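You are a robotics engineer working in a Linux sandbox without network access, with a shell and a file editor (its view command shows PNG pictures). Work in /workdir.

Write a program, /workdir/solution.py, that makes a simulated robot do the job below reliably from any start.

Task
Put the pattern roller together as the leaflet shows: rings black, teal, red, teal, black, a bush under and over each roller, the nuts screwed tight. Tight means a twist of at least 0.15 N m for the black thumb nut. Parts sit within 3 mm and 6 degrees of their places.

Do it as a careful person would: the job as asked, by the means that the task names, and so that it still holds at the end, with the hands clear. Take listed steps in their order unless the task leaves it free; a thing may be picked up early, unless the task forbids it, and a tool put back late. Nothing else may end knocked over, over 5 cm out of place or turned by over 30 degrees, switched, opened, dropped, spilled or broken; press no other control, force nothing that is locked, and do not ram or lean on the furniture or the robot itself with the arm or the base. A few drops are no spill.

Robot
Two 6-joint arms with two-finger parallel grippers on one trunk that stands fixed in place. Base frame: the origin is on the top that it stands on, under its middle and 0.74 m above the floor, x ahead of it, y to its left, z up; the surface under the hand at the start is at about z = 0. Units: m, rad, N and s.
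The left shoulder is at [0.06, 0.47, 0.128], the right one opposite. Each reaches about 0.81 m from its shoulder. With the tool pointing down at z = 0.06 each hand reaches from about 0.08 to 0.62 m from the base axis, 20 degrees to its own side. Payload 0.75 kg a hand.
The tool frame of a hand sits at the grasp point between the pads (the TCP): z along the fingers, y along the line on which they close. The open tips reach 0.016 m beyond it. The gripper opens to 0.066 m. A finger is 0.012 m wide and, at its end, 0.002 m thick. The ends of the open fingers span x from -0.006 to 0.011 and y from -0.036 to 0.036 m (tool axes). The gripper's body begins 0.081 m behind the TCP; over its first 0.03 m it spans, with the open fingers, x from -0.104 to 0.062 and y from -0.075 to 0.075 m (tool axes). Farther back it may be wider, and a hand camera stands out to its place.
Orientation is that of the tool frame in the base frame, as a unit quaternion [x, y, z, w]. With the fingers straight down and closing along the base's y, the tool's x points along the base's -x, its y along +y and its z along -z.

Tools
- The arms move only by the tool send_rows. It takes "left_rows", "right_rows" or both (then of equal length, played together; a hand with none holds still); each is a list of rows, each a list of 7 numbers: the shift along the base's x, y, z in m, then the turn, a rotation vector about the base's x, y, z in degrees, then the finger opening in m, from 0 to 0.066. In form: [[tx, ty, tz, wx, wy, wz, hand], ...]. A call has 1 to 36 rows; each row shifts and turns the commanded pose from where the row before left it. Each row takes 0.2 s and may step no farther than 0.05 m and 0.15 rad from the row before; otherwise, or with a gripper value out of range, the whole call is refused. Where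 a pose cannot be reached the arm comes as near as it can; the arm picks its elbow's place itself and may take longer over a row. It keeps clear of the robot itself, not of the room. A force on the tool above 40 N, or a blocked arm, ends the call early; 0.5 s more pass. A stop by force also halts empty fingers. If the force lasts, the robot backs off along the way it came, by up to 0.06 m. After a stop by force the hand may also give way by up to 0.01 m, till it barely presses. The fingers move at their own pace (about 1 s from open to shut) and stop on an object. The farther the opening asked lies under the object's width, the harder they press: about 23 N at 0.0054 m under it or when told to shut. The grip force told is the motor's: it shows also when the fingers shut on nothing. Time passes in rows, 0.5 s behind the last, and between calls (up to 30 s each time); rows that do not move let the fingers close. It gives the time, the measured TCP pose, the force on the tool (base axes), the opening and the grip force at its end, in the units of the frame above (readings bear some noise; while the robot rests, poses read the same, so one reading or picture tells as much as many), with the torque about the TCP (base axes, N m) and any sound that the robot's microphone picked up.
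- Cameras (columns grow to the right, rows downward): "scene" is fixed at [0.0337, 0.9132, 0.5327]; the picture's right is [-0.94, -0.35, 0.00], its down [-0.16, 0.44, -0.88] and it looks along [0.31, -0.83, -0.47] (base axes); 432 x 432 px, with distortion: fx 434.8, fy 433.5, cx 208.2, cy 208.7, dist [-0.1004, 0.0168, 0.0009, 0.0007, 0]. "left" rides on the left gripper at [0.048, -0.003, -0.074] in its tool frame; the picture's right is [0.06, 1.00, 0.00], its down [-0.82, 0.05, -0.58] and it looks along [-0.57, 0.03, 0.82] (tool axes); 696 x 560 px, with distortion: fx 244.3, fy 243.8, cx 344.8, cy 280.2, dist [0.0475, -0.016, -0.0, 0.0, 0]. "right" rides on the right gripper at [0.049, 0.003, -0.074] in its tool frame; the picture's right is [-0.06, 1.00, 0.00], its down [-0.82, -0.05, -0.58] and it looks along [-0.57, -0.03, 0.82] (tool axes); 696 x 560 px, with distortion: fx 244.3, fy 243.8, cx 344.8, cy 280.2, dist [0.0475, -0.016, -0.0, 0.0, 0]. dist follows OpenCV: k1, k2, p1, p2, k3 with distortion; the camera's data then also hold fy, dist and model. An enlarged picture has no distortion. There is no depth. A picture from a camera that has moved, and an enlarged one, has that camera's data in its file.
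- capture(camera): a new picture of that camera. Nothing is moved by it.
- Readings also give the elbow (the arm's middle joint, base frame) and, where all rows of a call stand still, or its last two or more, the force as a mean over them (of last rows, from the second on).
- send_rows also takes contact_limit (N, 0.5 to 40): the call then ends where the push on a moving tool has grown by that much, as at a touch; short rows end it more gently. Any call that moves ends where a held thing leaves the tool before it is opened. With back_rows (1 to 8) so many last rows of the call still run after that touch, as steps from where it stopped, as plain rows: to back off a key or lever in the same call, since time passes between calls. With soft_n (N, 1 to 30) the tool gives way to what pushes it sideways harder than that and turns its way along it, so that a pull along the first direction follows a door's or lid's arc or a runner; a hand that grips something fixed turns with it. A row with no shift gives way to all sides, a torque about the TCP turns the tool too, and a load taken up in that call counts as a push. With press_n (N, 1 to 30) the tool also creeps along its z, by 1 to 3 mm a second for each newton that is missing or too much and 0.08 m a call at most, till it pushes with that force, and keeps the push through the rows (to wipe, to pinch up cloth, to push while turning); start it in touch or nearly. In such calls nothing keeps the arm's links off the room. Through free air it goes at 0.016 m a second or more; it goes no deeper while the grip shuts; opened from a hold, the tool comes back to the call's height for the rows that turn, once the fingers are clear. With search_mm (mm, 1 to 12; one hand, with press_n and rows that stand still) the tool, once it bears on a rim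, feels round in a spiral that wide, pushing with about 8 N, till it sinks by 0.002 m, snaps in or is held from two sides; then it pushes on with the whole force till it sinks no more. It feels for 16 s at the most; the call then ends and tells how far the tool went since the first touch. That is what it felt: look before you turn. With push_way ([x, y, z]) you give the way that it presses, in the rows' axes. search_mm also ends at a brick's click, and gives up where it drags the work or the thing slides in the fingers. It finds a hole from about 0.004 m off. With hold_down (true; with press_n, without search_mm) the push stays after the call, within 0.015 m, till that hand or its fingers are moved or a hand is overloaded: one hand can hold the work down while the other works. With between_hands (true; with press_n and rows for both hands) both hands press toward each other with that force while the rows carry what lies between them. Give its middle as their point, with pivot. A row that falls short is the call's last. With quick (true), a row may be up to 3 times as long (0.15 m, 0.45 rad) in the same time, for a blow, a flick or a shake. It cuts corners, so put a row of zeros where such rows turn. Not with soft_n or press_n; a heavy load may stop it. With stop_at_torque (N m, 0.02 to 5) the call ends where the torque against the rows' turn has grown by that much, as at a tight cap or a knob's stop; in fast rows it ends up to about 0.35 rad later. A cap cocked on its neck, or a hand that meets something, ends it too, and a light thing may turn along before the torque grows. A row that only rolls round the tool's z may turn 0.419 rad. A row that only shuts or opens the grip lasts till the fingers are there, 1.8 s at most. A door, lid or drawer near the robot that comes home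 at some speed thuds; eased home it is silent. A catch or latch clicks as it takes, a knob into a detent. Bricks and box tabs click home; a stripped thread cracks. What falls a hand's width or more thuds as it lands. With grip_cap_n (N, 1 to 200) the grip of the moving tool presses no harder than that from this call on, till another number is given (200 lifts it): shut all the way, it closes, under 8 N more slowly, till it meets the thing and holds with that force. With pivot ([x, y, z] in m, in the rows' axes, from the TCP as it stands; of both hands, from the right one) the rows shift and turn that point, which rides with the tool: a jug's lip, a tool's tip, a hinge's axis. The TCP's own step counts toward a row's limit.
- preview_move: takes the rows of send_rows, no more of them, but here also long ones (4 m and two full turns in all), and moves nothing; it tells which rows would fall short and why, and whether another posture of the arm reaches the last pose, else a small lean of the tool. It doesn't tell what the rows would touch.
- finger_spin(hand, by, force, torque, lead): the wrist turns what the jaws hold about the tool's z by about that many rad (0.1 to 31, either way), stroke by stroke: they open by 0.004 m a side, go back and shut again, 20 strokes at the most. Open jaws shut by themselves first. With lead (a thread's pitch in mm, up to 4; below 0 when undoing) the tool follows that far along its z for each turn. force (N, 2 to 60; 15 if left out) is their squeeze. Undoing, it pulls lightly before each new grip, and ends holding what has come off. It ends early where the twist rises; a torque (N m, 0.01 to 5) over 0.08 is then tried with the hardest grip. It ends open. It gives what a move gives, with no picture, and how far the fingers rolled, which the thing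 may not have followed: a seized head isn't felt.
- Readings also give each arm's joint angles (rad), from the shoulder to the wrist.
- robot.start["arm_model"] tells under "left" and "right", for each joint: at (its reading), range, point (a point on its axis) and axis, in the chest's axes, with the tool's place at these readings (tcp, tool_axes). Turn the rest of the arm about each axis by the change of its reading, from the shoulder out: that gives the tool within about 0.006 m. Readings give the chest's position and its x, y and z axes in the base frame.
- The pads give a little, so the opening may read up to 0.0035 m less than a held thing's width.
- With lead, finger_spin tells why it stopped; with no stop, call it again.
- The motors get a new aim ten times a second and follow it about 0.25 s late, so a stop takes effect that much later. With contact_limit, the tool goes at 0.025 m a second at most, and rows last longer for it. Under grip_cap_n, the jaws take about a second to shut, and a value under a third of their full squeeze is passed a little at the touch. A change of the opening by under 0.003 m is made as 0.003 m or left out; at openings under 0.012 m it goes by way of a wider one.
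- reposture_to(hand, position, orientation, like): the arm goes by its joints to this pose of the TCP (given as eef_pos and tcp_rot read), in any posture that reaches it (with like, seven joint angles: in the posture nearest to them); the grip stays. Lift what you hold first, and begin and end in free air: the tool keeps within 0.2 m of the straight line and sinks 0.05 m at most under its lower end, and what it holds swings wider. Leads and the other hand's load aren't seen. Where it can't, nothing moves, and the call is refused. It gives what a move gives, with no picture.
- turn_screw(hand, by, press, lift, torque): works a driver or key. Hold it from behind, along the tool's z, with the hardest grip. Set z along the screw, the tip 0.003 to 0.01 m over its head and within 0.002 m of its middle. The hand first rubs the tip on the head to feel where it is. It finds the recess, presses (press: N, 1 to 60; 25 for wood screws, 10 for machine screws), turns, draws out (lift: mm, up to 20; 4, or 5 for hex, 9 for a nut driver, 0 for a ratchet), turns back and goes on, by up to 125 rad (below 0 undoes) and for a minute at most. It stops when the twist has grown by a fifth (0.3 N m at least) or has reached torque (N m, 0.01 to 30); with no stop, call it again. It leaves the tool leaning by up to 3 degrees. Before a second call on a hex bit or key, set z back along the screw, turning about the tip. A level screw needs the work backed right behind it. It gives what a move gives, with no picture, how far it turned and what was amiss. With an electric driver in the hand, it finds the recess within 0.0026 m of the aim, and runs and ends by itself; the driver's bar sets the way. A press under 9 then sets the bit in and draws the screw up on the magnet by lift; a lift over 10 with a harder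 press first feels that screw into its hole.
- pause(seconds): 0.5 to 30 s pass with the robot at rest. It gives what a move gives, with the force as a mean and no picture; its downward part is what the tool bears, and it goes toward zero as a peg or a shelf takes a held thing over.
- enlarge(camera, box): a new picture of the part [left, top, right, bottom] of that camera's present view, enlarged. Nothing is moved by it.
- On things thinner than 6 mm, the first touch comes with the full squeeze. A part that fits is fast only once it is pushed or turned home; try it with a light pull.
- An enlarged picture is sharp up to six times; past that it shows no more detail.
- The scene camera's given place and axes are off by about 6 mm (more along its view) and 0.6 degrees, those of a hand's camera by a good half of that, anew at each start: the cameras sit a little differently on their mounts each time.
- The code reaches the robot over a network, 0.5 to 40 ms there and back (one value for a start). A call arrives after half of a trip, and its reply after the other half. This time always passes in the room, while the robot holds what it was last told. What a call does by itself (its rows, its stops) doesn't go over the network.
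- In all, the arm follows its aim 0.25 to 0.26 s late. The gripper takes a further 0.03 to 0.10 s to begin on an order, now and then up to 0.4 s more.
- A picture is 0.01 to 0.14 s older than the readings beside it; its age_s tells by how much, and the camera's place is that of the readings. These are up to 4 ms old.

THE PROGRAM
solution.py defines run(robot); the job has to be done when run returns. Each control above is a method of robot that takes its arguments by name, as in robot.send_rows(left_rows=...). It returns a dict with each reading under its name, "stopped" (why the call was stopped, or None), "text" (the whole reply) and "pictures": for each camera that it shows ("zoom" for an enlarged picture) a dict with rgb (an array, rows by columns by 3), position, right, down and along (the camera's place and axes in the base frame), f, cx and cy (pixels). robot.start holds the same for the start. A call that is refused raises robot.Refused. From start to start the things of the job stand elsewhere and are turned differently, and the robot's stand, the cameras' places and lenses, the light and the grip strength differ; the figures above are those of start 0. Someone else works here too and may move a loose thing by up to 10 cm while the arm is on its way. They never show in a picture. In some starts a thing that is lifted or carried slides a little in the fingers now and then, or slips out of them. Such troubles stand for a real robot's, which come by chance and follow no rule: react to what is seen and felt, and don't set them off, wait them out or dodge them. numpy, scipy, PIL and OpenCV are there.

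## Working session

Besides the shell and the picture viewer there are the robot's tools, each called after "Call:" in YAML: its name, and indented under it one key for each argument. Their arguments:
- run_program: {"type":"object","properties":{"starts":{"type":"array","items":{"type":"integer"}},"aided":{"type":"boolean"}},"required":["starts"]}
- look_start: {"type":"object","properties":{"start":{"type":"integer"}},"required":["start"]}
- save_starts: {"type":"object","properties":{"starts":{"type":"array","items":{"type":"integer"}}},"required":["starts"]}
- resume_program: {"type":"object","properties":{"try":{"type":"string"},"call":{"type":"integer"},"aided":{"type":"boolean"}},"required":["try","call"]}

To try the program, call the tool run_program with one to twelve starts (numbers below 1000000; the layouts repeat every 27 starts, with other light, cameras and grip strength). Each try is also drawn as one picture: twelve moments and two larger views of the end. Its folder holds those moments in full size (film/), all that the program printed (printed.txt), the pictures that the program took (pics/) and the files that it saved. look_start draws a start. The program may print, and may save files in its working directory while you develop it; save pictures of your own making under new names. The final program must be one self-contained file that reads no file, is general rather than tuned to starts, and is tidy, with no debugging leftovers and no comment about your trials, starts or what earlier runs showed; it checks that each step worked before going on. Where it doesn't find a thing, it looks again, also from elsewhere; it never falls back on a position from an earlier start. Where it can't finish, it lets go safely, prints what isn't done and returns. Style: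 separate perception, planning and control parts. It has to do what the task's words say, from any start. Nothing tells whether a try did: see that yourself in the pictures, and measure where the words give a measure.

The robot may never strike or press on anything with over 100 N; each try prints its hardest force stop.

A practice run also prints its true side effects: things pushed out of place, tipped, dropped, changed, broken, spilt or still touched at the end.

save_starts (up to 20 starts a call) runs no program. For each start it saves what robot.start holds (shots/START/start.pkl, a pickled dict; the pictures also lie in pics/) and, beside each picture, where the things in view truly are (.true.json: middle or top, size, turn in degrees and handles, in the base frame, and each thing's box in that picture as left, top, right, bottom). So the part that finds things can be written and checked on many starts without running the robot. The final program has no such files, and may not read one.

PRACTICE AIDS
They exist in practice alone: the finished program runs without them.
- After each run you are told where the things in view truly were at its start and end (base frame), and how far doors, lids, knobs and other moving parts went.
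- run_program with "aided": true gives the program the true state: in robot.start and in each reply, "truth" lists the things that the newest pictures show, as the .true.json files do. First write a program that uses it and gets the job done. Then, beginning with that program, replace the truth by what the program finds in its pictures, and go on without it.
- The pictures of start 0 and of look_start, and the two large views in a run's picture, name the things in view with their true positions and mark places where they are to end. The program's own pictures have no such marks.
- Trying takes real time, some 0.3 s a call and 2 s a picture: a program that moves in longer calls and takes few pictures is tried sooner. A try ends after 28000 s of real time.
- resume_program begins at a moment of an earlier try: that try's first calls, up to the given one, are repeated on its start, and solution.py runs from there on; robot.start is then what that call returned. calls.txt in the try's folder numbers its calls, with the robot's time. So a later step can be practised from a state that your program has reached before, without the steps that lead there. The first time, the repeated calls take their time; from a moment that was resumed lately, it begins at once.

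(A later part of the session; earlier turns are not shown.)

```bash
cd /workdir && cat src/00_head.py src/10_arm.py src/20_fit.py
```

```text
"""Assembles the pattern roller: bushes, rings, foam roller, handle, side plate and thumb nuts."""
import os

os.environ.setdefault("OPENBLAS_NUM_THREADS", "1")

import contextlib
import copy
import functools
import itertools
import math
from collections import namedtuple

import cv2
import numpy as np
from scipy.spatial.transform import Rotation

cv2.setNumThreads(1)

MM = 0.001
DEG = math.pi / 180
EX, EY, EZ = np.eye(3)


class Trouble(Exception):
    """A step did not work out."""


# ======================================================================================
# Geometry
# ======================================================================================

def unit(v):
    v = np.asarray(v, float)
    return v / np.maximum(np.linalg.norm(v, axis=-1, keepdims=True), 1e-12)


def norm(v):
    return float(np.linalg.norm(v))


def cross(a, b):
    return np.array([a[1] * b[2] - a[2] * b[1], a[2] * b[0] - a[0] * b[2], a[0] * b[1] - a[1] * b[0]])


def skew(v):
    return np.array([[0, -v[2], v[1]], [v[2], 0, -v[0]], [-v[1], v[0], 0]])


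def turn(v):
    """Rotation matrix of a rotation vector."""
    return cv2.Rodrigues(np.asarray(v, float))[0]


def turn_vector(R):
    """Rotation vector of a rotation matrix."""
    v = np.array([R[2, 1] - R[1, 2], R[0, 2] - R[2, 0], R[1, 0] - R[0, 1]]) / 2
    sine, cosine = norm(v), (np.trace(R) - 1) / 2
    if cosine < -0.99:
        return Rotation.from_matrix(R).as_rotvec()
    return v if sine < 1e-9 else v * math.atan2(sine, cosine) / sine


def angle(a, b):
    return math.atan2(norm(cross(a, b)), float(np.dot(a, b)))


def swing(a, b):
    """Shortest rotation that takes direction a to direction b."""
    axis = cross(a, b)
    if norm(axis) < 1e-9:
        axis = cross(a, EX if abs(unit(a)[0]) < 0.9 else EY)
    return turn(unit(axis) * angle(a, b))


def pose(p=(0, 0, 0), R=None):
    T = np.eye(4)
    T[:3, 3] = p
    if R is not None:
        T[:3, :3] = R
    return T


def inverse(T):
    return pose(-T[:3, :3].T @ T[:3, 3], T[:3, :3].T)


def apply(T, X):
    return np.asarray(X, float) @ T[:3, :3].T + T[:3, 3]


def shifted(T, d):
    return pose(T[:3, 3] + d, T[:3, :3])


def nudged(T, x, pivot=None):
    """T shifted by x[:3] and turned by x[3:] about the pivot, both in the outer frame's axes."""
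    pivot = T[:3, 3] if pivot is None else pivot
    R = turn(x[3:])
    return pose(R @ (T[:3, 3] - pivot) + pivot + x[:3], R @ T[:3, :3])


def gap(A, B):
    """Shift and turn that take pose A to pose B."""
    return np.r_[B[:3, 3] - A[:3, 3], turn_vector(B[:3, :3] @ A[:3, :3].T)]


def spread(shift, rotation):
    """Information matrix of a pose known to within these deviations."""
    return np.diag(1 / np.r_[np.broadcast_to(shift, 3), np.broadcast_to(rotation, 3)] ** 2)


class Cylinder:
    """Solid cylinder along z."""

    def __init__(self, radius, z0, z1, x=0.0, y=0.0):
        self.radius, self.half = radius, (z1 - z0) / 2
        self.centre, self.reach = np.array([x, y, (z0 + z1) / 2]), math.hypot(radius, self.half)

    def distance(self, X):
        d = X - self.centre
        a, b = np.hypot(d[..., 0], d[..., 1]) - self.radius, np.abs(d[..., 2]) - self.half
        return np.hypot(np.maximum(a, 0), np.maximum(b, 0)) + np.minimum(np.maximum(a, b), 0)

    def blocks(self, eye, X, grow):
        """Which of the sight lines from the eye to the points X pass through it."""
        o, d = eye - self.centre, X - eye
        a = d[:, 0] ** 2 + d[:, 1] ** 2 + 1e-15
        b = (d[:, 0] * o[0] + d[:, 1] * o[1]) / a
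        disc = b * b - (o[0] ** 2 + o[1] ** 2 - (self.radius + grow) ** 2) / a
        root = np.sqrt(np.maximum(disc, 0))
        dz = np.where(np.abs(d[:, 2]) < 1e-12, 1e-12, d[:, 2])
        t0, t1 = (-self.half - grow - o[2]) / dz, (self.half + grow - o[2]) / dz
        enter, leave = np.maximum(-b - root, np.minimum(t0, t1)), np.minimum(-b + root, np.maximum(t0, t1))
        return (disc > 0) & (np.maximum(enter, 0) < np.minimum(leave, 1))

    def surface(self, step):
        a = np.linspace(0, 2 * math.pi, max(6, int(2 * math.pi * self.radius / step)), endpoint=False)
        rim = np.c_[np.cos(a), np.sin(a), 0 * a] * self.radius
        levels = np.linspace(-self.half, self.half, 2 + int(2 * self.half / step))
        return np.vstack([rim + z * EZ for z in levels] + [EZ * self.half, -EZ * self.half]) + self.centre


class Box:
    def __init__(self, low, high):
        self.centre, self.half = np.add(high, low) / 2, np.subtract(high, low) / 2
        self.reach = norm(self.half)

    def distance(self, X):
        d = np.abs(X - self.centre) - self.half
        return np.linalg.norm(np.maximum(d, 0), axis=-1) + np.minimum(d.max(-1), 0)

    def blocks(self, eye, X, grow):
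        o, d = eye - self.centre, X - eye
        d = np.where(np.abs(d) < 1e-12, 1e-12, d)
        t0, t1 = (-self.half - grow - o) / d, (self.half + grow - o) / d
        return np.maximum(np.minimum(t0, t1).max(1), 0) < np.minimum(np.maximum(t0, t1).min(1), 1)

    def surface(self, step):
        axes = [np.linspace(-h, h, 2 + int(2 * h / step)) for h in self.half]
        X = np.stack(np.meshgrid(*axes), -1).reshape(-1, 3)
        return X[(np.abs(X) > self.half - 1e-9).any(1)] + self.centre


class Placed:
    """A solid with a pose of its own."""

    def __init__(self, solid, T):
        self.solid, self.T, self.back = solid, T, inverse(T)
        self.centre, self.reach = apply(T, solid.centre), solid.reach

    def distance(self, X):
        return self.solid.distance(apply(self.back, X))

    def blocks(self, eye, X, grow):
        return self.solid.blocks(apply(self.back, eye), apply(self.back, X), grow)

    def surface(self, step):
        return apply(self.T, self.solid.surface(step))


def rod_between(a, b, radius):
    return Placed(Cylinder(radius, -radius, norm(b - a) + radius), pose(a, swing(EZ, b - a)))


# ======================================================================================
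# Arm model
# ======================================================================================

MOVING_JOINTS = [0, 1, 3, 4, 5, 6]


def about_z(a):
    c, s = math.cos(a), math.sin(a)
    return np.array([[c, -s, 0], [s, c, 0], [0, 0, 1]])


def about_y(a):
    c, s = math.cos(a), math.sin(a)
    return np.array([[c, 0, s], [0, 1, 0], [-s, 0, c]])


def wrap(a):
    return (a + math.pi) % (2 * math.pi) - math.pi


class Chain:
    """Ideal kinematics of one arm. Joint angles count right-handed about z, y, y, z, y, z."""

    def __init__(self, model, chest):
        points = np.array(model["point"])[MOVING_JOINTS] + chest
        hand = math.copysign(1, model["axis"][0][2])
        self.signs = np.array([hand, 1, 1, hand, 1, hand])
        self.limits = np.sort(np.array(model["range"])[MOVING_JOINTS] * self.signs[:, None], axis=1)
        at = np.array(model["at"])[MOVING_JOINTS] * self.signs
        self.shoulder = points[1]
        upper = about_z(at[0]).T @ (points[2] - points[1])
        self.upper, self.lean = norm(upper), math.atan2(upper[0], upper[2]) - at[1]
        self.fore = norm(points[4] - points[2])
        self.tool = norm(np.array(model["tcp"]) + chest - points[4])

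    def links(self, q):
        """The elbow, the wrist and the tool's pose."""
        base = about_z(q[0])
        elbow = self.shoulder + base @ about_y(q[1] + self.lean)[:, 2] * self.upper
        fore = base @ about_y(q[1] + q[2])
        wrist = elbow + fore[:, 2] * self.fore
        R = fore @ about_z(q[3]) @ about_y(q[4]) @ about_z(q[5])
        return elbow, wrist, pose(wrist + R[:, 2] * self.tool, R)

    def forward(self, q):
        return self.links(q)[2]

    def solve(self, T, near=None):
        """Joint angles for a tool pose, elbow up and wrist unflipped; None if it is out of reach."""
        w = T[:3, 3] - T[:3, 2] * self.tool - self.shoulder
        d = norm(w)
        if not abs(self.upper - self.fore) + 0.05 < d < self.upper + self.fore:
            return None
        waist, aim = math.atan2(w[1], w[0]), math.atan2(math.hypot(w[0], w[1]), w[2])
        upper = aim - math.acos((self.upper ** 2 + d * d - self.fore ** 2) / (2 * self.upper * d))
        fore = aim + math.acos((self.fore ** 2 + d * d - self.upper ** 2) / (2 * self.fore * d))
        W = (about_z(waist) @ about_y(fore)).T @ T[:3, :3]
        q = np.array([waist, upper - self.lean, fore - upper + self.lean, math.atan2(W[1, 2], W[0, 2]),
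                      math.acos(max(-1.0, min(1.0, W[2, 2]))), math.atan2(W[2, 1], -W[2, 0])])
        return q if near is None else near + wrap(q - near)

    def margin(self, q):
        """How far the joints are from their nearest end."""
        return float(min((q - self.limits[:, 0]).min(), (self.limits[:, 1] - q).min()))

    def axes(self, q):
        """A point on each joint's axis, and the axes."""
        elbow, wrist, T = self.links(q)
        base = about_z(q[0])
        fore = base @ about_y(q[1] + q[2])
        points = np.array([self.shoulder, self.shoulder, elbow, wrist, wrist, wrist])
        return points, np.array([EZ, base[:, 1], base[:, 1], fore[:, 2], fore @ about_z(q[3])[:, 1], T[:3, 2]])


class Kinematics:
    """Where the tool truly is for given joint readings. It learns from measured camera poses."""

    DOUBT = np.r_[0.01, 0.03, 0.04, 0.05, 0.05, 0.09, 30 * MM, 30 * MM, 6 * MM, 0.012, 0.012, 0.1,
                  [1.5 * MM] * 3, [0.007] * 3]
    UNMODELLED = np.linalg.inv(spread(0.9 * MM, 0.003))
    LEAST_BEND, LEAST_PITCH, LEAST_MARGIN = 0.16, 0.3, 0.04

    def __init__(self, chain, mount):
        self.chain, self.mount = chain, mount
        self.restart(pose())

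    def restart(self, stand):
        """Forgets what was learnt. stand is the robot's base in the world."""
        self.stand, self.samples = stand, []
        self.covariance = np.diag(self.DOUBT ** 2)
        self.set_errors(np.zeros(18))

    def set_errors(self, errors):
        self.errors, self.offset = errors, errors[:6]
        self.base = nudged(self.stand, errors[6:12], apply(self.stand, self.chain.shoulder))
        self.tip = nudged(pose(), errors[12:])
        self.from_base, self.from_tip = inverse(self.base), inverse(self.tip)

    def tool(self, q):
        return self.base @ self.chain.forward(q + self.offset) @ self.tip

    def camera(self, q):
        return self.tool(q) @ self.mount

    def links(self, q):
        """The shoulder, the elbow, the wrist and the tool's pose."""
        elbow, wrist, T = self.chain.links(q + self.offset)
        return (*apply(self.base, [self.chain.shoulder, elbow, wrist]), self.base @ T @ self.tip)

    def solve(self, T, slack=0.0):
        """Joint readings that put the tool at T; None where the arm can't work there."""
        q = self.chain.solve(self.from_base @ T @ self.from_tip)
        if q is None:
            return None
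        q = wrap(q - self.offset)
        return q if self.ease(q) > -slack else None

    def ease(self, q):
        """How far a posture is from the joints' ends, a stretched elbow and a straight wrist."""
        bend = q[2] + min(self.offset[2], 0) - self.chain.lean
        return min(self.chain.margin(q) - self.LEAST_MARGIN, bend - self.LEAST_BEND, q[4] - self.LEAST_PITCH)

    def slopes(self, q):
        """How the camera's pose changes with each error."""
        points, axes = self.chain.axes(q + self.offset)
        points, axes, T = apply(self.base, points), axes @ self.base[:3, :3].T, self.tool(q)
        eye, R = apply(T, self.mount[:3, 3]), T[:3, :3]
        J = np.zeros((6, 18))
        J[:3, :6], J[3:, :6] = np.cross(axes, eye - points).T, axes.T
        J[:, 6:12] = np.eye(6)
        J[:3, 9:12] = -skew(eye - points[0])
        J[:3, 12:15], J[:3, 15:], J[3:, 15:] = R, -skew(eye - T[:3, 3]) @ R, R
        return J

    def doubt(self, q):
        """Covariance of the camera's pose."""
        J = self.slopes(q)
        return J @ self.covariance @ J.T + self.UNMODELLED

    def learn(self, q, camera, information):
        weight = np.linalg.inv(np.linalg.inv(information + spread(0.05, 0.3)) + self.UNMODELLED)
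        self.samples.append((q, camera, weight))
        for _ in range(3 if len(self.samples) < 8 else 1):
            H = np.diag(self.DOUBT ** -2.0)
            pull = -H @ self.errors
            for at, seen, W in self.samples:
                J, miss = self.slopes(at), gap(self.camera(at), seen)
                if len(self.samples) > 5:
                    W = W / (1 + miss @ W @ miss / 25)
                H, pull = H + J.T @ W @ J, pull + J.T @ W @ miss
            self.covariance = np.linalg.inv(H)
            self.set_errors(self.errors + self.covariance @ pull)


# ======================================================================================
# Perception: fitting a shape's edges to a picture
# ======================================================================================

# A cue weighs the log colours so that the sum is higher inside an edge than outside it.
ANY = (0, 0, 0)
LIGHT, DARK = (0.3, 0.4, 0.3), (-0.3, -0.4, -0.3)
BLUE, TEAL, RED, YELLOW, WHITE = (-1, 0, 1), (-1, 1, 0), (1, -1, 0), (0.7, 0.7, -1.4), (-0.2, 0, 1.2)


def edge_rows(X, along, outward, cue):
    """Edge samples as rows of point, direction, way out of the shape, and cue."""
    n = len(X)
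    return np.hstack([X] + [np.broadcast_to(np.asarray(v, float), (n, 3)) for v in (along, outward, cue)])


def line(a, b, outward, cue, step):
    a, b = np.asarray(a, float), np.asarray(b, float)
    n = max(2, int(norm(b - a) / step))
    return edge_rows(a + np.outer((np.arange(n) + 0.5) / n, b - a), unit(b - a), outward, cue)


def arc(centre, radius, cue, step, start=0.0, sweep=2 * math.pi):
    n = max(int(2.5 * sweep), int(radius * sweep / step), 1)
    a = start + (np.arange(n) + 0.5) / n * sweep
    out = np.c_[np.cos(a), np.sin(a), 0 * a]
    return edge_rows(centre + radius * out, np.c_[-out[:, 1], out[:, 0], 0 * a], out, cue)


def facing(eye, x, y, radius):
    """Bearing of the eye from an upright cylinder, and half the angle of wall that it sees."""
    d = math.hypot(eye[0] - x, eye[1] - y)
    return math.atan2(eye[1] - y, eye[0] - x), math.acos(min(1.0, radius / max(d, 1e-9)))


def limbs(eye, radius, z0, z1, cue, step, x=0.0, y=0.0):
    """The two outlines of an upright cylinder's wall."""
    bearing, half = facing(eye, x, y, radius)
    rows = [np.zeros((0, 12))]
    for side in (-1, 1) if half > 0.05 else ():
        out = np.array([math.cos(bearing + side * half), math.sin(bearing + side * half), 0])
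        foot = np.array([x, y, 0]) + radius * out
        rows.append(line(foot + z0 * EZ, foot + z1 * EZ, out, cue, step))
    return np.vstack(rows)


def box_edges(eye, box, cue, step, crease=ANY):
    """The outline of a box, and the creases between the faces that the eye sees."""
    rows = [np.zeros((0, 12))]
    for i in range(3):
        j, k = (i + 1) % 3, (i + 2) % 3
        for sj, sk in itertools.product((-1, 1), repeat=2):
            seen = [s * (eye[m] - box.centre[m]) > box.half[m] for m, s in ((j, sj), (k, sk))]
            if not any(seen) or (all(seen) and crease is None):
                continue
            out = np.zeros(3)
            out[[j, k]] = sj, sk
            middle, reach = box.centre + out * box.half, np.eye(3)[i] * box.half
            rows.append(line(middle - reach, middle + reach, out, crease if all(seen) else cue, step))
    return np.vstack(rows)


def revolved(profile, count=36):
    """Points on the circles (radius, z) of a body of revolution."""
    a = np.linspace(0, 2 * math.pi, count, endpoint=False)
    return np.vstack([np.c_[radius * np.cos(a), radius * np.sin(a), z + 0 * a] for radius, z in profile])


def silhouette(eye, points, cue, step):
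    """The outline of the convex hull of points."""
    seen = (points - eye) @ swing(EZ, points.mean(0) - eye)
    flat = seen[:, :2] / np.maximum(seen[:, 2:], 1e-3) * seen[:, 2].mean()
    order = cv2.convexHull(np.float32(flat / MM), returnPoints=False)[:, 0]
    order = np.r_[order, order[0]]
    length = np.r_[0, np.cumsum(np.linalg.norm(np.diff(flat[order], axis=0), axis=1))]
    at = np.linspace(0, length[-1], max(16, int(length[-1] / step)), endpoint=False)
    X = np.stack([np.interp(at, length, column) for column in points[order].T], 1)
    along = unit(np.roll(X, -1, 0) - np.roll(X, 1, 0))
    outward = unit(np.cross(along, X - eye))
    return edge_rows(X, along, outward * np.sign(((X - X.mean(0)) * outward).sum(1, keepdims=True)), cue)


def square(half, z, cue, step):
    corners = [(half * x, half * y, z) for x, y in ((-1, -1), (1, -1), (1, 1), (-1, 1))]
    return np.vstack([line(corners[i - 1], corners[i], out, cue, step) for i, out in enumerate((-EX, -EY, EX, EY))])


def stadium(half_length, radius, z, cue, step):
    """Outline of a plate with round ends that lies along y."""
    rows = [line((s * radius, -half_length, z), (s * radius, half_length, z), s * EX, cue, step) for s in (-1, 1)]
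    rows += [arc(np.array([0, s * half_length, z]), radius, cue, step, (1 - s) * math.pi / 2, math.pi) for s in (-1, 1)]
    return np.vstack(rows)


def in_the_way(eye, points, solids):
    """The solids that may stand between the eye and these points."""
    if not len(solids) or not len(points):
        return []
    middle = points.mean(0)
    ray, hubs = middle - eye, np.array([solid.centre for solid in solids]) - eye
    along = np.clip(hubs @ ray / (ray @ ray), 0, 1)
    apart = np.linalg.norm(hubs - along[:, None] * ray, axis=1) - np.linalg.norm(points - middle, axis=1).max()
    return [solid for solid, distance in zip(solids, apart) if distance < solid.reach + 3 * MM]


def hidden(eye, points, solids):
    """Which of these points the solids hide from the eye."""
    found = np.zeros(len(points), bool)
    for solid in in_the_way(eye, points, solids):
        found |= solid.blocks(eye, points, 2 * MM)
    return found


class View:
    """A picture with its lens and its camera's pose (x right, y down, z ahead)."""

    def __init__(self, picture, T=None):
        self.rgb = np.ascontiguousarray(picture["rgb"][..., :3])
        self.focal = np.array([picture["f"], picture.get("fy", picture["f"])], float)
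        self.middle = np.array([picture["cx"], picture["cy"]], float)
        self.bend = np.array(picture.get("dist", (0, 0))[:2], float)
        self.size = np.array(self.rgb.shape[1::-1])
        axes = np.c_[picture["right"], picture["down"], picture["along"]]
        self.told = pose(picture["position"], Rotation.from_matrix(axes).as_matrix())
        self.T = self.told if T is None else T
        self.log = np.log(cv2.GaussianBlur(self.rgb.astype(np.float32), (0, 0), 0.8) + 14)
        self.free, self.screens, self.trust_cues = np.ones(self.rgb.shape[:2], np.uint8), [], True

    @property
    def eye(self):
        return self.T[:3, 3]

    def project(self, X):
        v = (X - self.eye) @ self.T[:3, :3]
        x = v[..., :2] / np.maximum(v[..., 2:], 1e-4)
        r2 = np.minimum((x * x).sum(-1, keepdims=True), 4.0)
        return x * (1 + self.bend[0] * r2 + self.bend[1] * r2 * r2) * self.focal + self.middle

    def ray(self, uv):
        x = bent = (np.asarray(uv, float) - self.middle) / self.focal
        for _ in range(5):
            r2 = (x * x).sum(-1, keepdims=True)
            x = bent / (1 + self.bend[0] * r2 + self.bend[1] * r2 * r2)
        return unit(np.concatenate([x, np.ones_like(x[..., :1])], -1)) @ self.T[:3, :3].T

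    def on_level(self, uv, z):
        d = self.ray(uv)
        return self.eye + d * (z - self.eye[2]) / np.minimum(d[..., 2:], -1e-3)

    def pixel_size(self, X):
        return max(float((X - self.eye) @ self.T[:3, 2]), 0.02) / self.focal[0]

    def shows(self, uv, margin=3):
        """Which pixels lie in the picture and aren't covered by the hand."""
        inside = ((uv >= margin) & (uv < self.size - margin)).all(-1)
        at = np.clip(uv, 0, self.size - 1).astype(int)
        return inside & (self.free[at[..., 1], at[..., 0]] > 0)

    def sample(self, uv):
        uv = uv.astype(np.float32)
        return cv2.remap(self.log, uv[..., 0], uv[..., 1], cv2.INTER_LINEAR, borderMode=cv2.BORDER_REPLICATE)


class Sighting:
    """A shape's visible edge samples in one view, each with the likeliest picture edges near it."""

    def __init__(self, view, shape, T, reach, screens):
        eye = apply(inverse(T), view.eye)
        rows = shape.edges(eye, shape.spacing * view.pixel_size(T[:3, 3]))
        X = apply(T, rows[:, :3])
        uv = view.project(X)
        keep = view.shows(uv)
        rows, X, uv = rows[keep], X[keep], uv[keep]
        keep = np.ones(len(X), bool)
        for solid in shape.solids:
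            keep &= ~solid.blocks(eye, rows[:, :3], -0.25 * MM)
        short = X + unit(view.eye - X) * 3 * MM
        for solid in in_the_way(view.eye, X, screens):
            keep &= ~solid.blocks(view.eye, short, 0.7 * MM)
        rows, X, uv = rows[keep], X[keep], uv[keep]
        along = unit(view.project(X + 1e-4 * rows[:, 3:6] @ T[:3, :3].T) - uv)
        normal = np.c_[along[:, 1], -along[:, 0]]
        outward = view.project(X + 1e-4 * rows[:, 6:9] @ T[:3, :3].T) - uv
        normal *= np.where((normal * outward).sum(1) < 0, -1, 1)[:, None]
        self.view, self.points, self.uv, self.normal = view, rows[:, :3], uv, normal
        self.offset, self.strength = np.zeros((2, 0, 3))
        if len(X):
            self.offset, self.strength = self.search(along, rows[:, 9:] * view.trust_cues, reach, shape.contrast)

    def search(self, along, cue, reach, contrast):
        steps = np.arange(-reach - 2, reach + 3.0)
        track = self.uv[:, None] + steps[:, None] * self.normal[:, None]
        colour = sum(self.view.sample(track + t * along[:, None]) for t in (-1.5, 0, 1.5)) / 3
        drop = colour[:, :-2] - colour[:, 2:]
        slope = np.where(cue.any(1)[:, None], np.einsum("nmc,nc->nm", drop, cue), 0.6 * np.linalg.norm(drop, axis=2))
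        before, at, after = slope[:, :-2], slope[:, 1:-1], slope[:, 2:]
        peak = (at >= before) & (at > after) & (at > 0.25 * contrast) & self.view.shows(track[:, 2:-2], 1)
        strength = np.where(peak, at * at / (at * at + contrast * contrast), 0)
        strength *= np.sqrt(np.maximum(at, 0) / np.maximum(np.where(peak, at, 0).max(1, keepdims=True), 1e-6)).clip(0, 1)
        offset = steps[2:-2] + 0.5 * (before - after) / np.minimum(before - 2 * at + after, -1e-6)
        best = np.argsort(-strength * (1 - 0.3 * (steps[2:-2] / reach) ** 2), axis=1)[:, :3]
        return np.take_along_axis(np.where(peak, offset, 0), best, 1), np.take_along_axis(strength, best, 1)

    def match(self, T, tolerance):
        """How far each sample is from its picture edge with the shape at T, and the weight of that."""
        moved = ((self.view.project(apply(T, self.points)) - self.uv) * self.normal).sum(1)
        miss = self.offset - moved[:, None]
        weight = self.strength / (1 + (miss / tolerance) ** 2) ** 2
        best = weight.argmax(1)[:, None]
        return np.take_along_axis(miss, best, 1)[:, 0], np.take_along_axis(weight, best, 1)[:, 0]

    def slopes(self, T, pivot):
        X = apply(T, self.points)
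        uv = self.view.project(X)
        by_shift = np.stack([((self.view.project(X + 1e-5 * e) - uv) * self.normal).sum(1) for e in np.eye(3)], 1) * 1e5
        return np.hstack([by_shift, np.cross(X - pivot, by_shift)])


# score: mean support of the visible edge samples; weakest: that on the worst side; information: about the pivot, without the prior
Fit = namedtuple("Fit", "T score weakest count information")
COMPASS = revolved([(1, 0)], 8)[:, :2]


def fit_shape(views, shape, T, prior, reaches, screens=(), expected=None, pivot=None):
    """Refines a shape's pose, searching for its edges ever closer (reaches, in pixels)."""
    expected = T if expected is None else expected
    anchor = np.zeros(3) if pivot is None else apply(inverse(expected), pivot)
    information, sightings = np.zeros((6, 6)), []
    for reach in reaches:
        sightings = [s for s in (Sighting(v, shape, T, int(reach), screens) for v in views) if len(s.points)]
        if sum(len(s.points) for s in sightings) < 8:
            return Fit(T, 0.0, 0.0, 0, np.zeros((6, 6)))
        slopes = np.vstack([s.slopes(T, apply(T, anchor)) for s in sightings])
        for tolerance in np.maximum(reach * np.array([0.8, 0.55, 0.4, 0.3]), 1.0):
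            miss, weight = np.hstack([s.match(T, tolerance) for s in sightings])
            weighted = slopes.T * weight / tolerance ** 2
            information = weighted @ slopes
            pull = np.r_[apply(expected, anchor) - apply(T, anchor), gap(T, expected)[3:]]
            T = nudged(T, np.linalg.solve(information + prior, weighted @ miss + prior @ pull), apply(T, anchor))
    if not sightings:
        return Fit(T, 0.0, 0.0, 0, information)
    weights, weakest = [s.match(T, 2.0)[1] for s in sightings], 0.0
    for sighting, weight in zip(sightings, weights):
        sides = np.maximum(sighting.normal @ COMPASS.T, 0) ** 3
        weakest += len(weight) * ((weight @ sides + 0.2) / (sides.sum(0) + 1)).min()
    weight = np.hstack(weights)
    return Fit(T, float(weight.mean()), weakest / len(weight), len(weight), information)
```

```bash
cd /workdir && cat src/25_shapes.py src/30_sight.py
```

```text
# ======================================================================================
# Perception: what the things look like
# ======================================================================================
# The world frame has its origin on the table under the cage's middle rod, with y toward the end rod.

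PITCH = 53.25 * MM
BOARD_TOP, JIG_TOP, CAGE_FLOOR, SHOULDER, TIP = 14 * MM, 36 * MM, 41 * MM, 156 * MM, 168 * MM
END_ROD, MIDDLE_ROD, POST = PITCH, 0.0, -PITCH
BOARD = Box((-0.145, -0.44, -0.1), (0.185, 0.40, BOARD_TOP))
JIG = Box((-0.036, -0.09, BOARD_TOP), (0.036, 0.09, JIG_TOP))
SQUARE_POST = Box((-5.65 * MM, POST - 5.65 * MM, CAGE_FLOOR), (5.65 * MM, POST + 5.65 * MM, SHOULDER))
RODS = [Cylinder(4 * MM, CAGE_FLOOR, SHOULDER, 0, y) for y in (END_ROD, MIDDLE_ROD)]
STUDS = [Cylinder(3 * MM, SHOULDER, TIP, 0, y) for y in (END_ROD, MIDDLE_ROD, POST)]
POSTS = [SQUARE_POST, *RODS, *STUDS]
HANDLE_PEG = Box((-0.072, -0.2635, BOARD_TOP), (-0.058, -0.2495, 0.055))
FIXTURES = [JIG, Box((-0.02, -0.073, JIG_TOP), (0.02, 0.073, CAGE_FLOOR)), HANDLE_PEG,
            *[Box((0.096, y - 5 * MM, 0), (0.153, y + 5 * MM, 0.026)) for y in (-0.0345, 0.0345)]]
FLOORS = [Box((-0.6, -1.5, -0.5), (0.5, 1.5, 0)), BOARD]
LEAFLET = Placed(Box((0, -0.235, 0), (0.3, 0.215, 0.32)), pose((0.2, 0, 0), about_y(29.5 * DEG)))
SURROUNDINGS = [Box((0.39, -1.5, 0), (0.9, 1.5, 1)), Box((0.21, -0.235, 0), (0.5, 0.215, 0.02)), LEAFLET,
                Box((-0.04, -0.56, 0), (0.08, -0.5, 0.035)), Box((-0.3, -1.2, 0), (0.4, -0.56, 0.1)),
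                Box((-0.3, 0.58, 0), (0.4, 1.2, 0.1))]
PLATE_STORE = np.array([0.125, 0, 28.5 * MM])
WORK_AREA = Box((-0.26, -0.54, -1), (0.3, 0.54, 1))


def slab_outline(eye, z0, z1, cue, step):
    """Outline of a side plate that lies between two levels."""
    near, far = (z1, z0) if eye[2] > (z0 + z1) / 2 else (z0, z1)
    rows = stadium(PITCH, 19.8 * MM, near, cue, step)
    rows[((eye - rows[:, :3]) * rows[:, 6:9]).sum(1) > 0, 2] = far
    return rows


class Bench:
    """The board with the jig and the cage in it."""

    spacing, contrast = 7, 0.1
    solids = [JIG, SQUARE_POST, *RODS]

    def __init__(self, board=True, cage=True):
        self.board, self.cage = board, cage

    def edges(self, eye, step):
        rows = [slab_outline(eye, JIG_TOP + 1 * MM, CAGE_FLOOR, BLUE, 0.7 * step)]
        if self.board:
            corners = [BOARD.centre + BOARD.half * (x, y, 1) for x, y in ((-1, -1), (1, -1), (1, 1), (-1, 1))]
            rows += [line(corners[i - 1], corners[i], out, LIGHT, 1.5 * step) for i, out in enumerate((-EX, -EY, EX, EY))]
        if self.cage:
            rows += [box_edges(eye, JIG, YELLOW, step, None), box_edges(eye, SQUARE_POST, ANY, step, None)]
            rows += [limbs(eye, 4 * MM, CAGE_FLOOR, SHOULDER, ANY, step, 0, y) for y in (END_ROD, MIDDLE_ROD)]
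        return np.vstack(rows)


class Cage:
    """The cage seen from near by, with its studs."""

    spacing, contrast = 7, 0.1
    solids = [SQUARE_POST, *RODS, *[Cylinder(2.8 * MM, SHOULDER, TIP - 1 * MM, 0, y) for y in (END_ROD, MIDDLE_ROD, POST)]]

    def edges(self, eye, step):
        rows = [slab_outline(eye, JIG_TOP + 1 * MM, CAGE_FLOOR, BLUE, 1.5 * step), box_edges(eye, SQUARE_POST, ANY, 2 * step, None)]
        rows += [limbs(eye, 4 * MM, CAGE_FLOOR, SHOULDER - 1 * MM, ANY, 2 * step, 0, y) for y in (END_ROD, MIDDLE_ROD)]
        for y in (END_ROD, MIDDLE_ROD, POST):
            bearing, half = facing(eye, 0, y, 3 * MM)
            rows += [limbs(eye, 2.9 * MM, SHOULDER + 1 * MM, TIP - 1 * MM, ANY, step / 2, 0, y),
                     arc(np.array([0, y, TIP]), 2 * MM, ANY, step / 2),
                     arc(np.array([0, y, TIP - 1 * MM]), 2.9 * MM, ANY, step / 2, bearing + half, 2 * math.pi - 2 * half)]
        return np.vstack(rows)


class Fingers:
    """The two fingers in the tool frame. Their corners are given as x, y beyond the pad, z in mm."""

    spacing, contrast, solids = 5, 0.15, []
    TIP_NEAR, TIP_FAR, TIP_OUT = (8.15, -0.1, 16), (-1.74, -0.1, 16), (8.15, 1.6, 16)
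    ROOT_FAR, ROOT_OUT = (-20.7, 5.17, -35), (16.1, 19.7, -25)
    BLADE = [TIP_NEAR, TIP_FAR, TIP_OUT, ROOT_OUT, ROOT_FAR, (-28, 7, -55), (16, 7, -45)]
    BASE = [ROOT_OUT, (19, 31, -36), (27, 33, -46), (28, 42, -66), (28, 7, -66), (-28, 7, -55), (-28, 7, -78), (-28, 42, -78)]

    def __init__(self, opening):
        self.opening = opening

    def corners(self, corners, side):
        return (np.array(corners) * MM + EY * self.opening / 2) * (1, side, 1)

    def edges(self, eye, step):
        rows = []
        for side in (-1, 1):
            near, far, out, root_far, root_out = self.corners(
                [self.TIP_NEAR, self.TIP_FAR, self.TIP_OUT, self.ROOT_FAR, self.ROOT_OUT], side)
            rows += [line(0.9 * near + 0.1 * far, 0.9 * far + 0.1 * near, -side * EY, DARK, 1 * MM),
                     line(0.97 * far + 0.03 * root_far, root_far, -side * EY, DARK, 1.8 * MM),
                     line(0.95 * out + 0.05 * root_out, root_out, EX, DARK, 1.5 * MM)]
        return np.vstack(rows)

    def mask(self, view, tool):
        """Marks what the hand hides in a picture of its own camera."""
        rail = np.array([(x, y, z) for x in (-0.03, 0.033) for y in (-0.078, 0.078) for z in (-0.080, -0.11)])
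        bodies = [self.corners(body, side) for body in (self.BLADE, self.BASE) for side in (-1, 1)]
        for corners in bodies + [rail]:
            mix = np.linspace(0, 1, 9)[:, None, None, None]
            X = apply(tool, (mix * corners[:, None] + (1 - mix) * corners[None]).reshape(-1, 3))
            X = X[(X - view.eye) @ view.T[:3, 2] > 4 * MM]
            if len(X) > 2:
                outline = cv2.convexHull(np.clip(view.project(X), -4000, 4000).astype(np.int32))
                cv2.fillConvexPoly(view.free, outline, 0)
        view.free = cv2.erode(view.free, np.ones((3 + 2 * int(view.focal[0] / 160),) * 2, np.uint8))


class Round:
    """A cylindrical part with a bore along z. Like every part, it has its origin in the middle of the bore."""

    spacing, contrast, finest, bore, reversible = 4, 0.1, 0.17 * MM, 4.5 * MM, True

    def __init__(self, name, radius, height, cue, relief=0.0):
        self.name, self.cue = name, cue
        self.radius, self.height, self.relief = radius * MM, height * MM, relief * MM
        self.width = 2 * (self.radius + self.relief)
        self.solids = [Cylinder(self.radius, -self.height / 2, self.height / 2)]
        self.hull = [Cylinder(self.width / 2, -self.height / 2, self.height / 2)]
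        self.corners = revolved([(self.width / 2, -self.height / 2), (self.width / 2, self.height / 2)])

    def edges(self, eye, step):
        bearing, half = facing(eye, 0, 0, self.radius)
        rows = [] if self.relief else [limbs(eye, self.radius, -self.height / 2, self.height / 2, self.cue, step)]
        for way in (-1, 1):
            face = way * self.height / 2 * EZ
            if eye[2] * way > self.height / 2:
                rows += [arc(face, self.radius, self.cue, step, bearing + half, 2 * math.pi - 2 * half),
                         arc(face, self.radius, ANY, step, bearing - half, 2 * half), arc(face, self.bore, ANY, step / 2)]
            elif half > 0.05:
                rows.append(arc(face, self.radius, self.cue, step * (3 if self.relief else 1), bearing - half, 2 * half))
                rows[-1][:, 8] = way
        return np.vstack(rows or [np.zeros((0, 12))])


class Ribbed(Round):
    """A ring with two ribs round it."""

    RIB = (1.7 * MM, 4.65 * MM)

    def __init__(self, *arguments, **options):
        super().__init__(*arguments, **options)
        profile = [(self.radius, self.height / 2), (self.width / 2, self.RIB[1])]
        self.outline = revolved([(radius, way * z) for radius, z in profile for way in (-1, 1)], 72)

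    def edges(self, eye, step):
        way, (bearing, half) = math.copysign(1, eye[2]), facing(eye, 0, 0, self.radius)
        rows = [silhouette(eye, self.outline, ANY, step)]
        if abs(eye[2]) > self.height:
            face = way * self.height / 2 * EZ
            rows += [arc(face, self.bore, ANY, step / 2), arc(face, self.radius, self.cue, step, bearing + half, 2 * math.pi - 2 * half)]
            rows += [arc(way * z * EZ, radius, cue, 2 * step, bearing - 0.7 * half, 1.4 * half)
                     for z, radius, cue in ((self.RIB[1], self.radius, DARK), (self.RIB[0], self.width / 2, LIGHT)) if half > 0.05]
        return np.vstack(rows)


class Nut:
    """A knurled base with a blind bore, under a dome."""

    name, cue, spacing, contrast, finest, reversible = "thumb nut", DARK, 3, 0.1, 0.33 * MM, False
    height, width, bore = 20 * MM, 24.4 * MM, 3.25 * MM
    corners = revolved(np.array([(11.75, -10), (11.75, 0.2), (8.6, 4.6), (6.9, 7.5), (4.5, 9.3), (1, 10)]) * MM)
    solids, hull = [], [Cylinder(12.2 * MM, -10 * MM, 1 * MM), Cylinder(8.5 * MM, 1 * MM, 10 * MM)]

    def edges(self, eye, step):
        aside = unit(cross(EZ, eye)) * (11.75 + min(0.55, norm(unit(eye)[:2]))) * MM
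        ridges = [side * aside + z * EZ for side in (-1, 1) for z in (-9 * MM, -0.5 * MM)]
        rows = [silhouette(eye, np.vstack([self.corners, ridges]), DARK, step)]
        if eye[2] < -self.height:
            rows.append(arc(-self.height / 2 * EZ, self.bore, ANY, step / 2))
        return np.vstack(rows)


class Handle:
    """A square sleeve with a wooden grip along -y."""

    name, cue, spacing, contrast, finest, reversible = "handle", DARK, 5, 0.1, 0.25 * MM, True
    height, width, bore = 115 * MM, 24 * MM, 6.85 * MM
    SLEEVE = Box(np.array([-11.65, -11.65, -57.2]) * MM, np.array([11.65, 11.65, 57.2]) * MM)
    ALONG_GRIP = pose(R=turn(EX * math.pi / 2))
    GRIP = apply(ALONG_GRIP, revolved(np.array([(9, 30), (12.3, 38), (13.2, 60), (14.1, 85), (13.6, 110), (12.1, 130), (9, 134)]) * MM))
    solids = [SLEEVE, Placed(Cylinder(12 * MM, 38 * MM, 130 * MM), ALONG_GRIP), Placed(Cylinder(8.8 * MM, 0, 38 * MM), ALONG_GRIP)]
    hull = [SLEEVE, Placed(Cylinder(14 * MM, 34 * MM, 134 * MM), ALONG_GRIP), solids[2]]
    corners = np.vstack([SLEEVE.surface(1), GRIP])

    def edges(self, eye, step):
        rows = [box_edges(eye, self.SLEEVE, DARK, step, None), silhouette(eye, self.GRIP, YELLOW, step)]
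        rows[1] = rows[1][rows[1][:, 1] < -33 * MM]
        if abs(eye[2]) > self.height / 2:
            rows.append(square(self.bore, math.copysign(self.SLEEVE.half[2], eye[2]), DARK, step))
        return np.vstack(rows)


class SidePlate:
    """A flat bar along y, with a hole for each stud."""

    name, cue, spacing, contrast, finest, reversible = "side plate", BLUE, 5, 0.1, 0.2 * MM, True
    height, width, bore = 5 * MM, 39.6 * MM, 3.7 * MM
    solids = hull = [Box((-width / 2, -PITCH, -height / 2), (width / 2, PITCH, height / 2)),
                     Cylinder(width / 2, -height / 2, height / 2, 0, PITCH), Cylinder(width / 2, -height / 2, height / 2, 0, -PITCH)]
    corners = np.vstack([solid.surface(5 * MM) for solid in hull[1:]])

    def edges(self, eye, step):
        face = math.copysign(self.height / 2, eye[2])
        holes = [arc(np.array([0, y, face]), self.bore, ANY, step / 2) for y in (-PITCH, 0, PITCH)]
        return np.vstack([slab_outline(eye, -self.height / 2, self.height / 2, BLUE, step), *holes])


BUSH, FOAM = Round("white bush", 11, 9, WHITE), Round("foam roller", 24.4, 96, YELLOW)
BLACK_RING = Ribbed("black ring", 25.7, 13, DARK, relief=1.35)
TEAL_RING, RED_RING = Round("teal ring", 26, 17, TEAL, relief=1.3), Round("red ring", 26, 36, RED, relief=1.3)
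NUT, HANDLE, PLATE = Nut(), Handle(), SidePlate()
KIT = {FOAM: 1, RED_RING: 1, TEAL_RING: 2, PLATE: 1, HANDLE: 1, BLACK_RING: 2, BUSH: 4, NUT: 3}


# ======================================================================================
# Perception: where the cameras are
# ======================================================================================

def patches(view, mask, level, least=6):
    """The connected patches of a mask, each as its pixels and their places on a level."""
    count, labels, stats, _ = cv2.connectedComponentsWithStats(mask.astype(np.uint8) & view.free)
    for label in range(1, count):
        x, y, width, height, area = stats[label]
        if area >= least:
            uv = np.argwhere(labels[y:y + height, x:x + width] == label)[:, ::-1] + (x, y)
            yield uv, view.on_level(uv[::1 + len(uv) // 600], level)


def extent(X):
    """Middle, long direction, length and width of points on a level."""
    (x, y), (a, b), turned = cv2.minAreaRect((X[:, :2] / MM).astype(np.float32))
    bearing = turned * DEG + (0 if a > b else math.pi / 2)
    return np.array([x * MM, y * MM, X[0, 2]]), bearing, max(a, b) * MM, min(a, b) * MM


def plate_guesses(view, level):
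    """Poses of the blue patches that could be side plates."""
    blue = cv2.morphologyEx((view.log @ np.float32(BLUE) > 0.33).astype(np.uint8), cv2.MORPH_CLOSE, np.ones((7, 7)))
    for _, X in patches(view, blue, level, 100):
        middle, bearing, length, width = extent(X)
        if 0.09 < length < 0.2 and 0.025 < width < 0.07:
            yield pose(middle, about_z(wrap(2 * (bearing - math.pi / 2)) / 2))


def reaches_for(view, covariance, place):
    """Search widths in pixels, from what this doubt about a pose calls for down to a few."""
    blur = math.sqrt(np.trace(covariance[:3, :3])) / view.pixel_size(place)
    blur += math.sqrt(np.trace(covariance[3:, 3:])) * view.focal[0]
    return [r for r in (40, 24, 13, 7) if r < 2.2 * blur] + [4, 3]


def fit_bench(view, T, covariance, screens=()):
    prior, reaches = np.linalg.inv(covariance), reaches_for(view, covariance, T[:3, 3])
    coarse = fit_shape([view], Bench(cage=False), T, prior, [r for r in reaches if r > 7], screens, pivot=view.eye)
    return fit_shape([view], Bench(), coarse.T, prior, [r for r in reaches if r <= 7], screens, T, view.eye)


def find_bench(view):
    """The bench's pose in a view whose own pose is only roughly known, or None."""
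    fits = [fit_bench(view, shifted(guess, -CAGE_FLOOR * EZ) @ pose(R=about_z(flip)), np.linalg.inv(spread(0.015, 0.05)))
            for guess in plate_guesses(view, CAGE_FLOOR) for flip in (0, math.pi)]
    best = max(fits, key=lambda fit: fit.score * min(fit.count, 150), default=None)
    return best if best and best.score > 0.5 and best.count > 80 else None


def register(view, screens=()):
    """Corrects a hand view's pose by the bench that it shows, and teaches that to the arm's model."""
    model = view.hand.model
    view.T = model.camera(view.q)
    fit = fit_bench(view, pose(), 2 * model.doubt(view.q), screens)
    if (fit.score < 0.5 or fit.count < 30) and len(model.samples) < 4:
        fit = find_bench(view) or fit
    if fit.score < 0.5 or fit.count < 30:
        return False
    view.T = inverse(fit.T) @ view.T
    model.learn(view.q, view.T, 2 * fit.information)
    return True


def fit_cage(view, screens):
    """The cage's pose as a close view has it."""
    doubt = 2 * view.hand.model.doubt(view.q)
    reaches = [r for r in (24, 13, 7) if r * view.pixel_size(TIP * EZ) < 4 * MM] + [4, 3]
    return fit_shape([view], Cage(), pose(), np.linalg.inv(doubt), reaches, screens, pivot=view.eye)


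def find_mount(views, told_mount):
    """The camera's pose in the tool frame, from where the fingers show in its pictures."""
    mounts = []
    for view in views:
        local = copy.copy(view)
        local.T, local.free = told_mount, np.ones_like(view.free)
        fit = fit_shape([local], Fingers(view.opening), pose(), spread(6 * MM, 0.004), [30, 15, 6, 3], pivot=local.eye)
        if fit.score > 0.6:
            mounts.append(gap(told_mount, inverse(fit.T) @ told_mount))
    return nudged(told_mount, np.median(mounts, axis=0)) if mounts else told_mount
```

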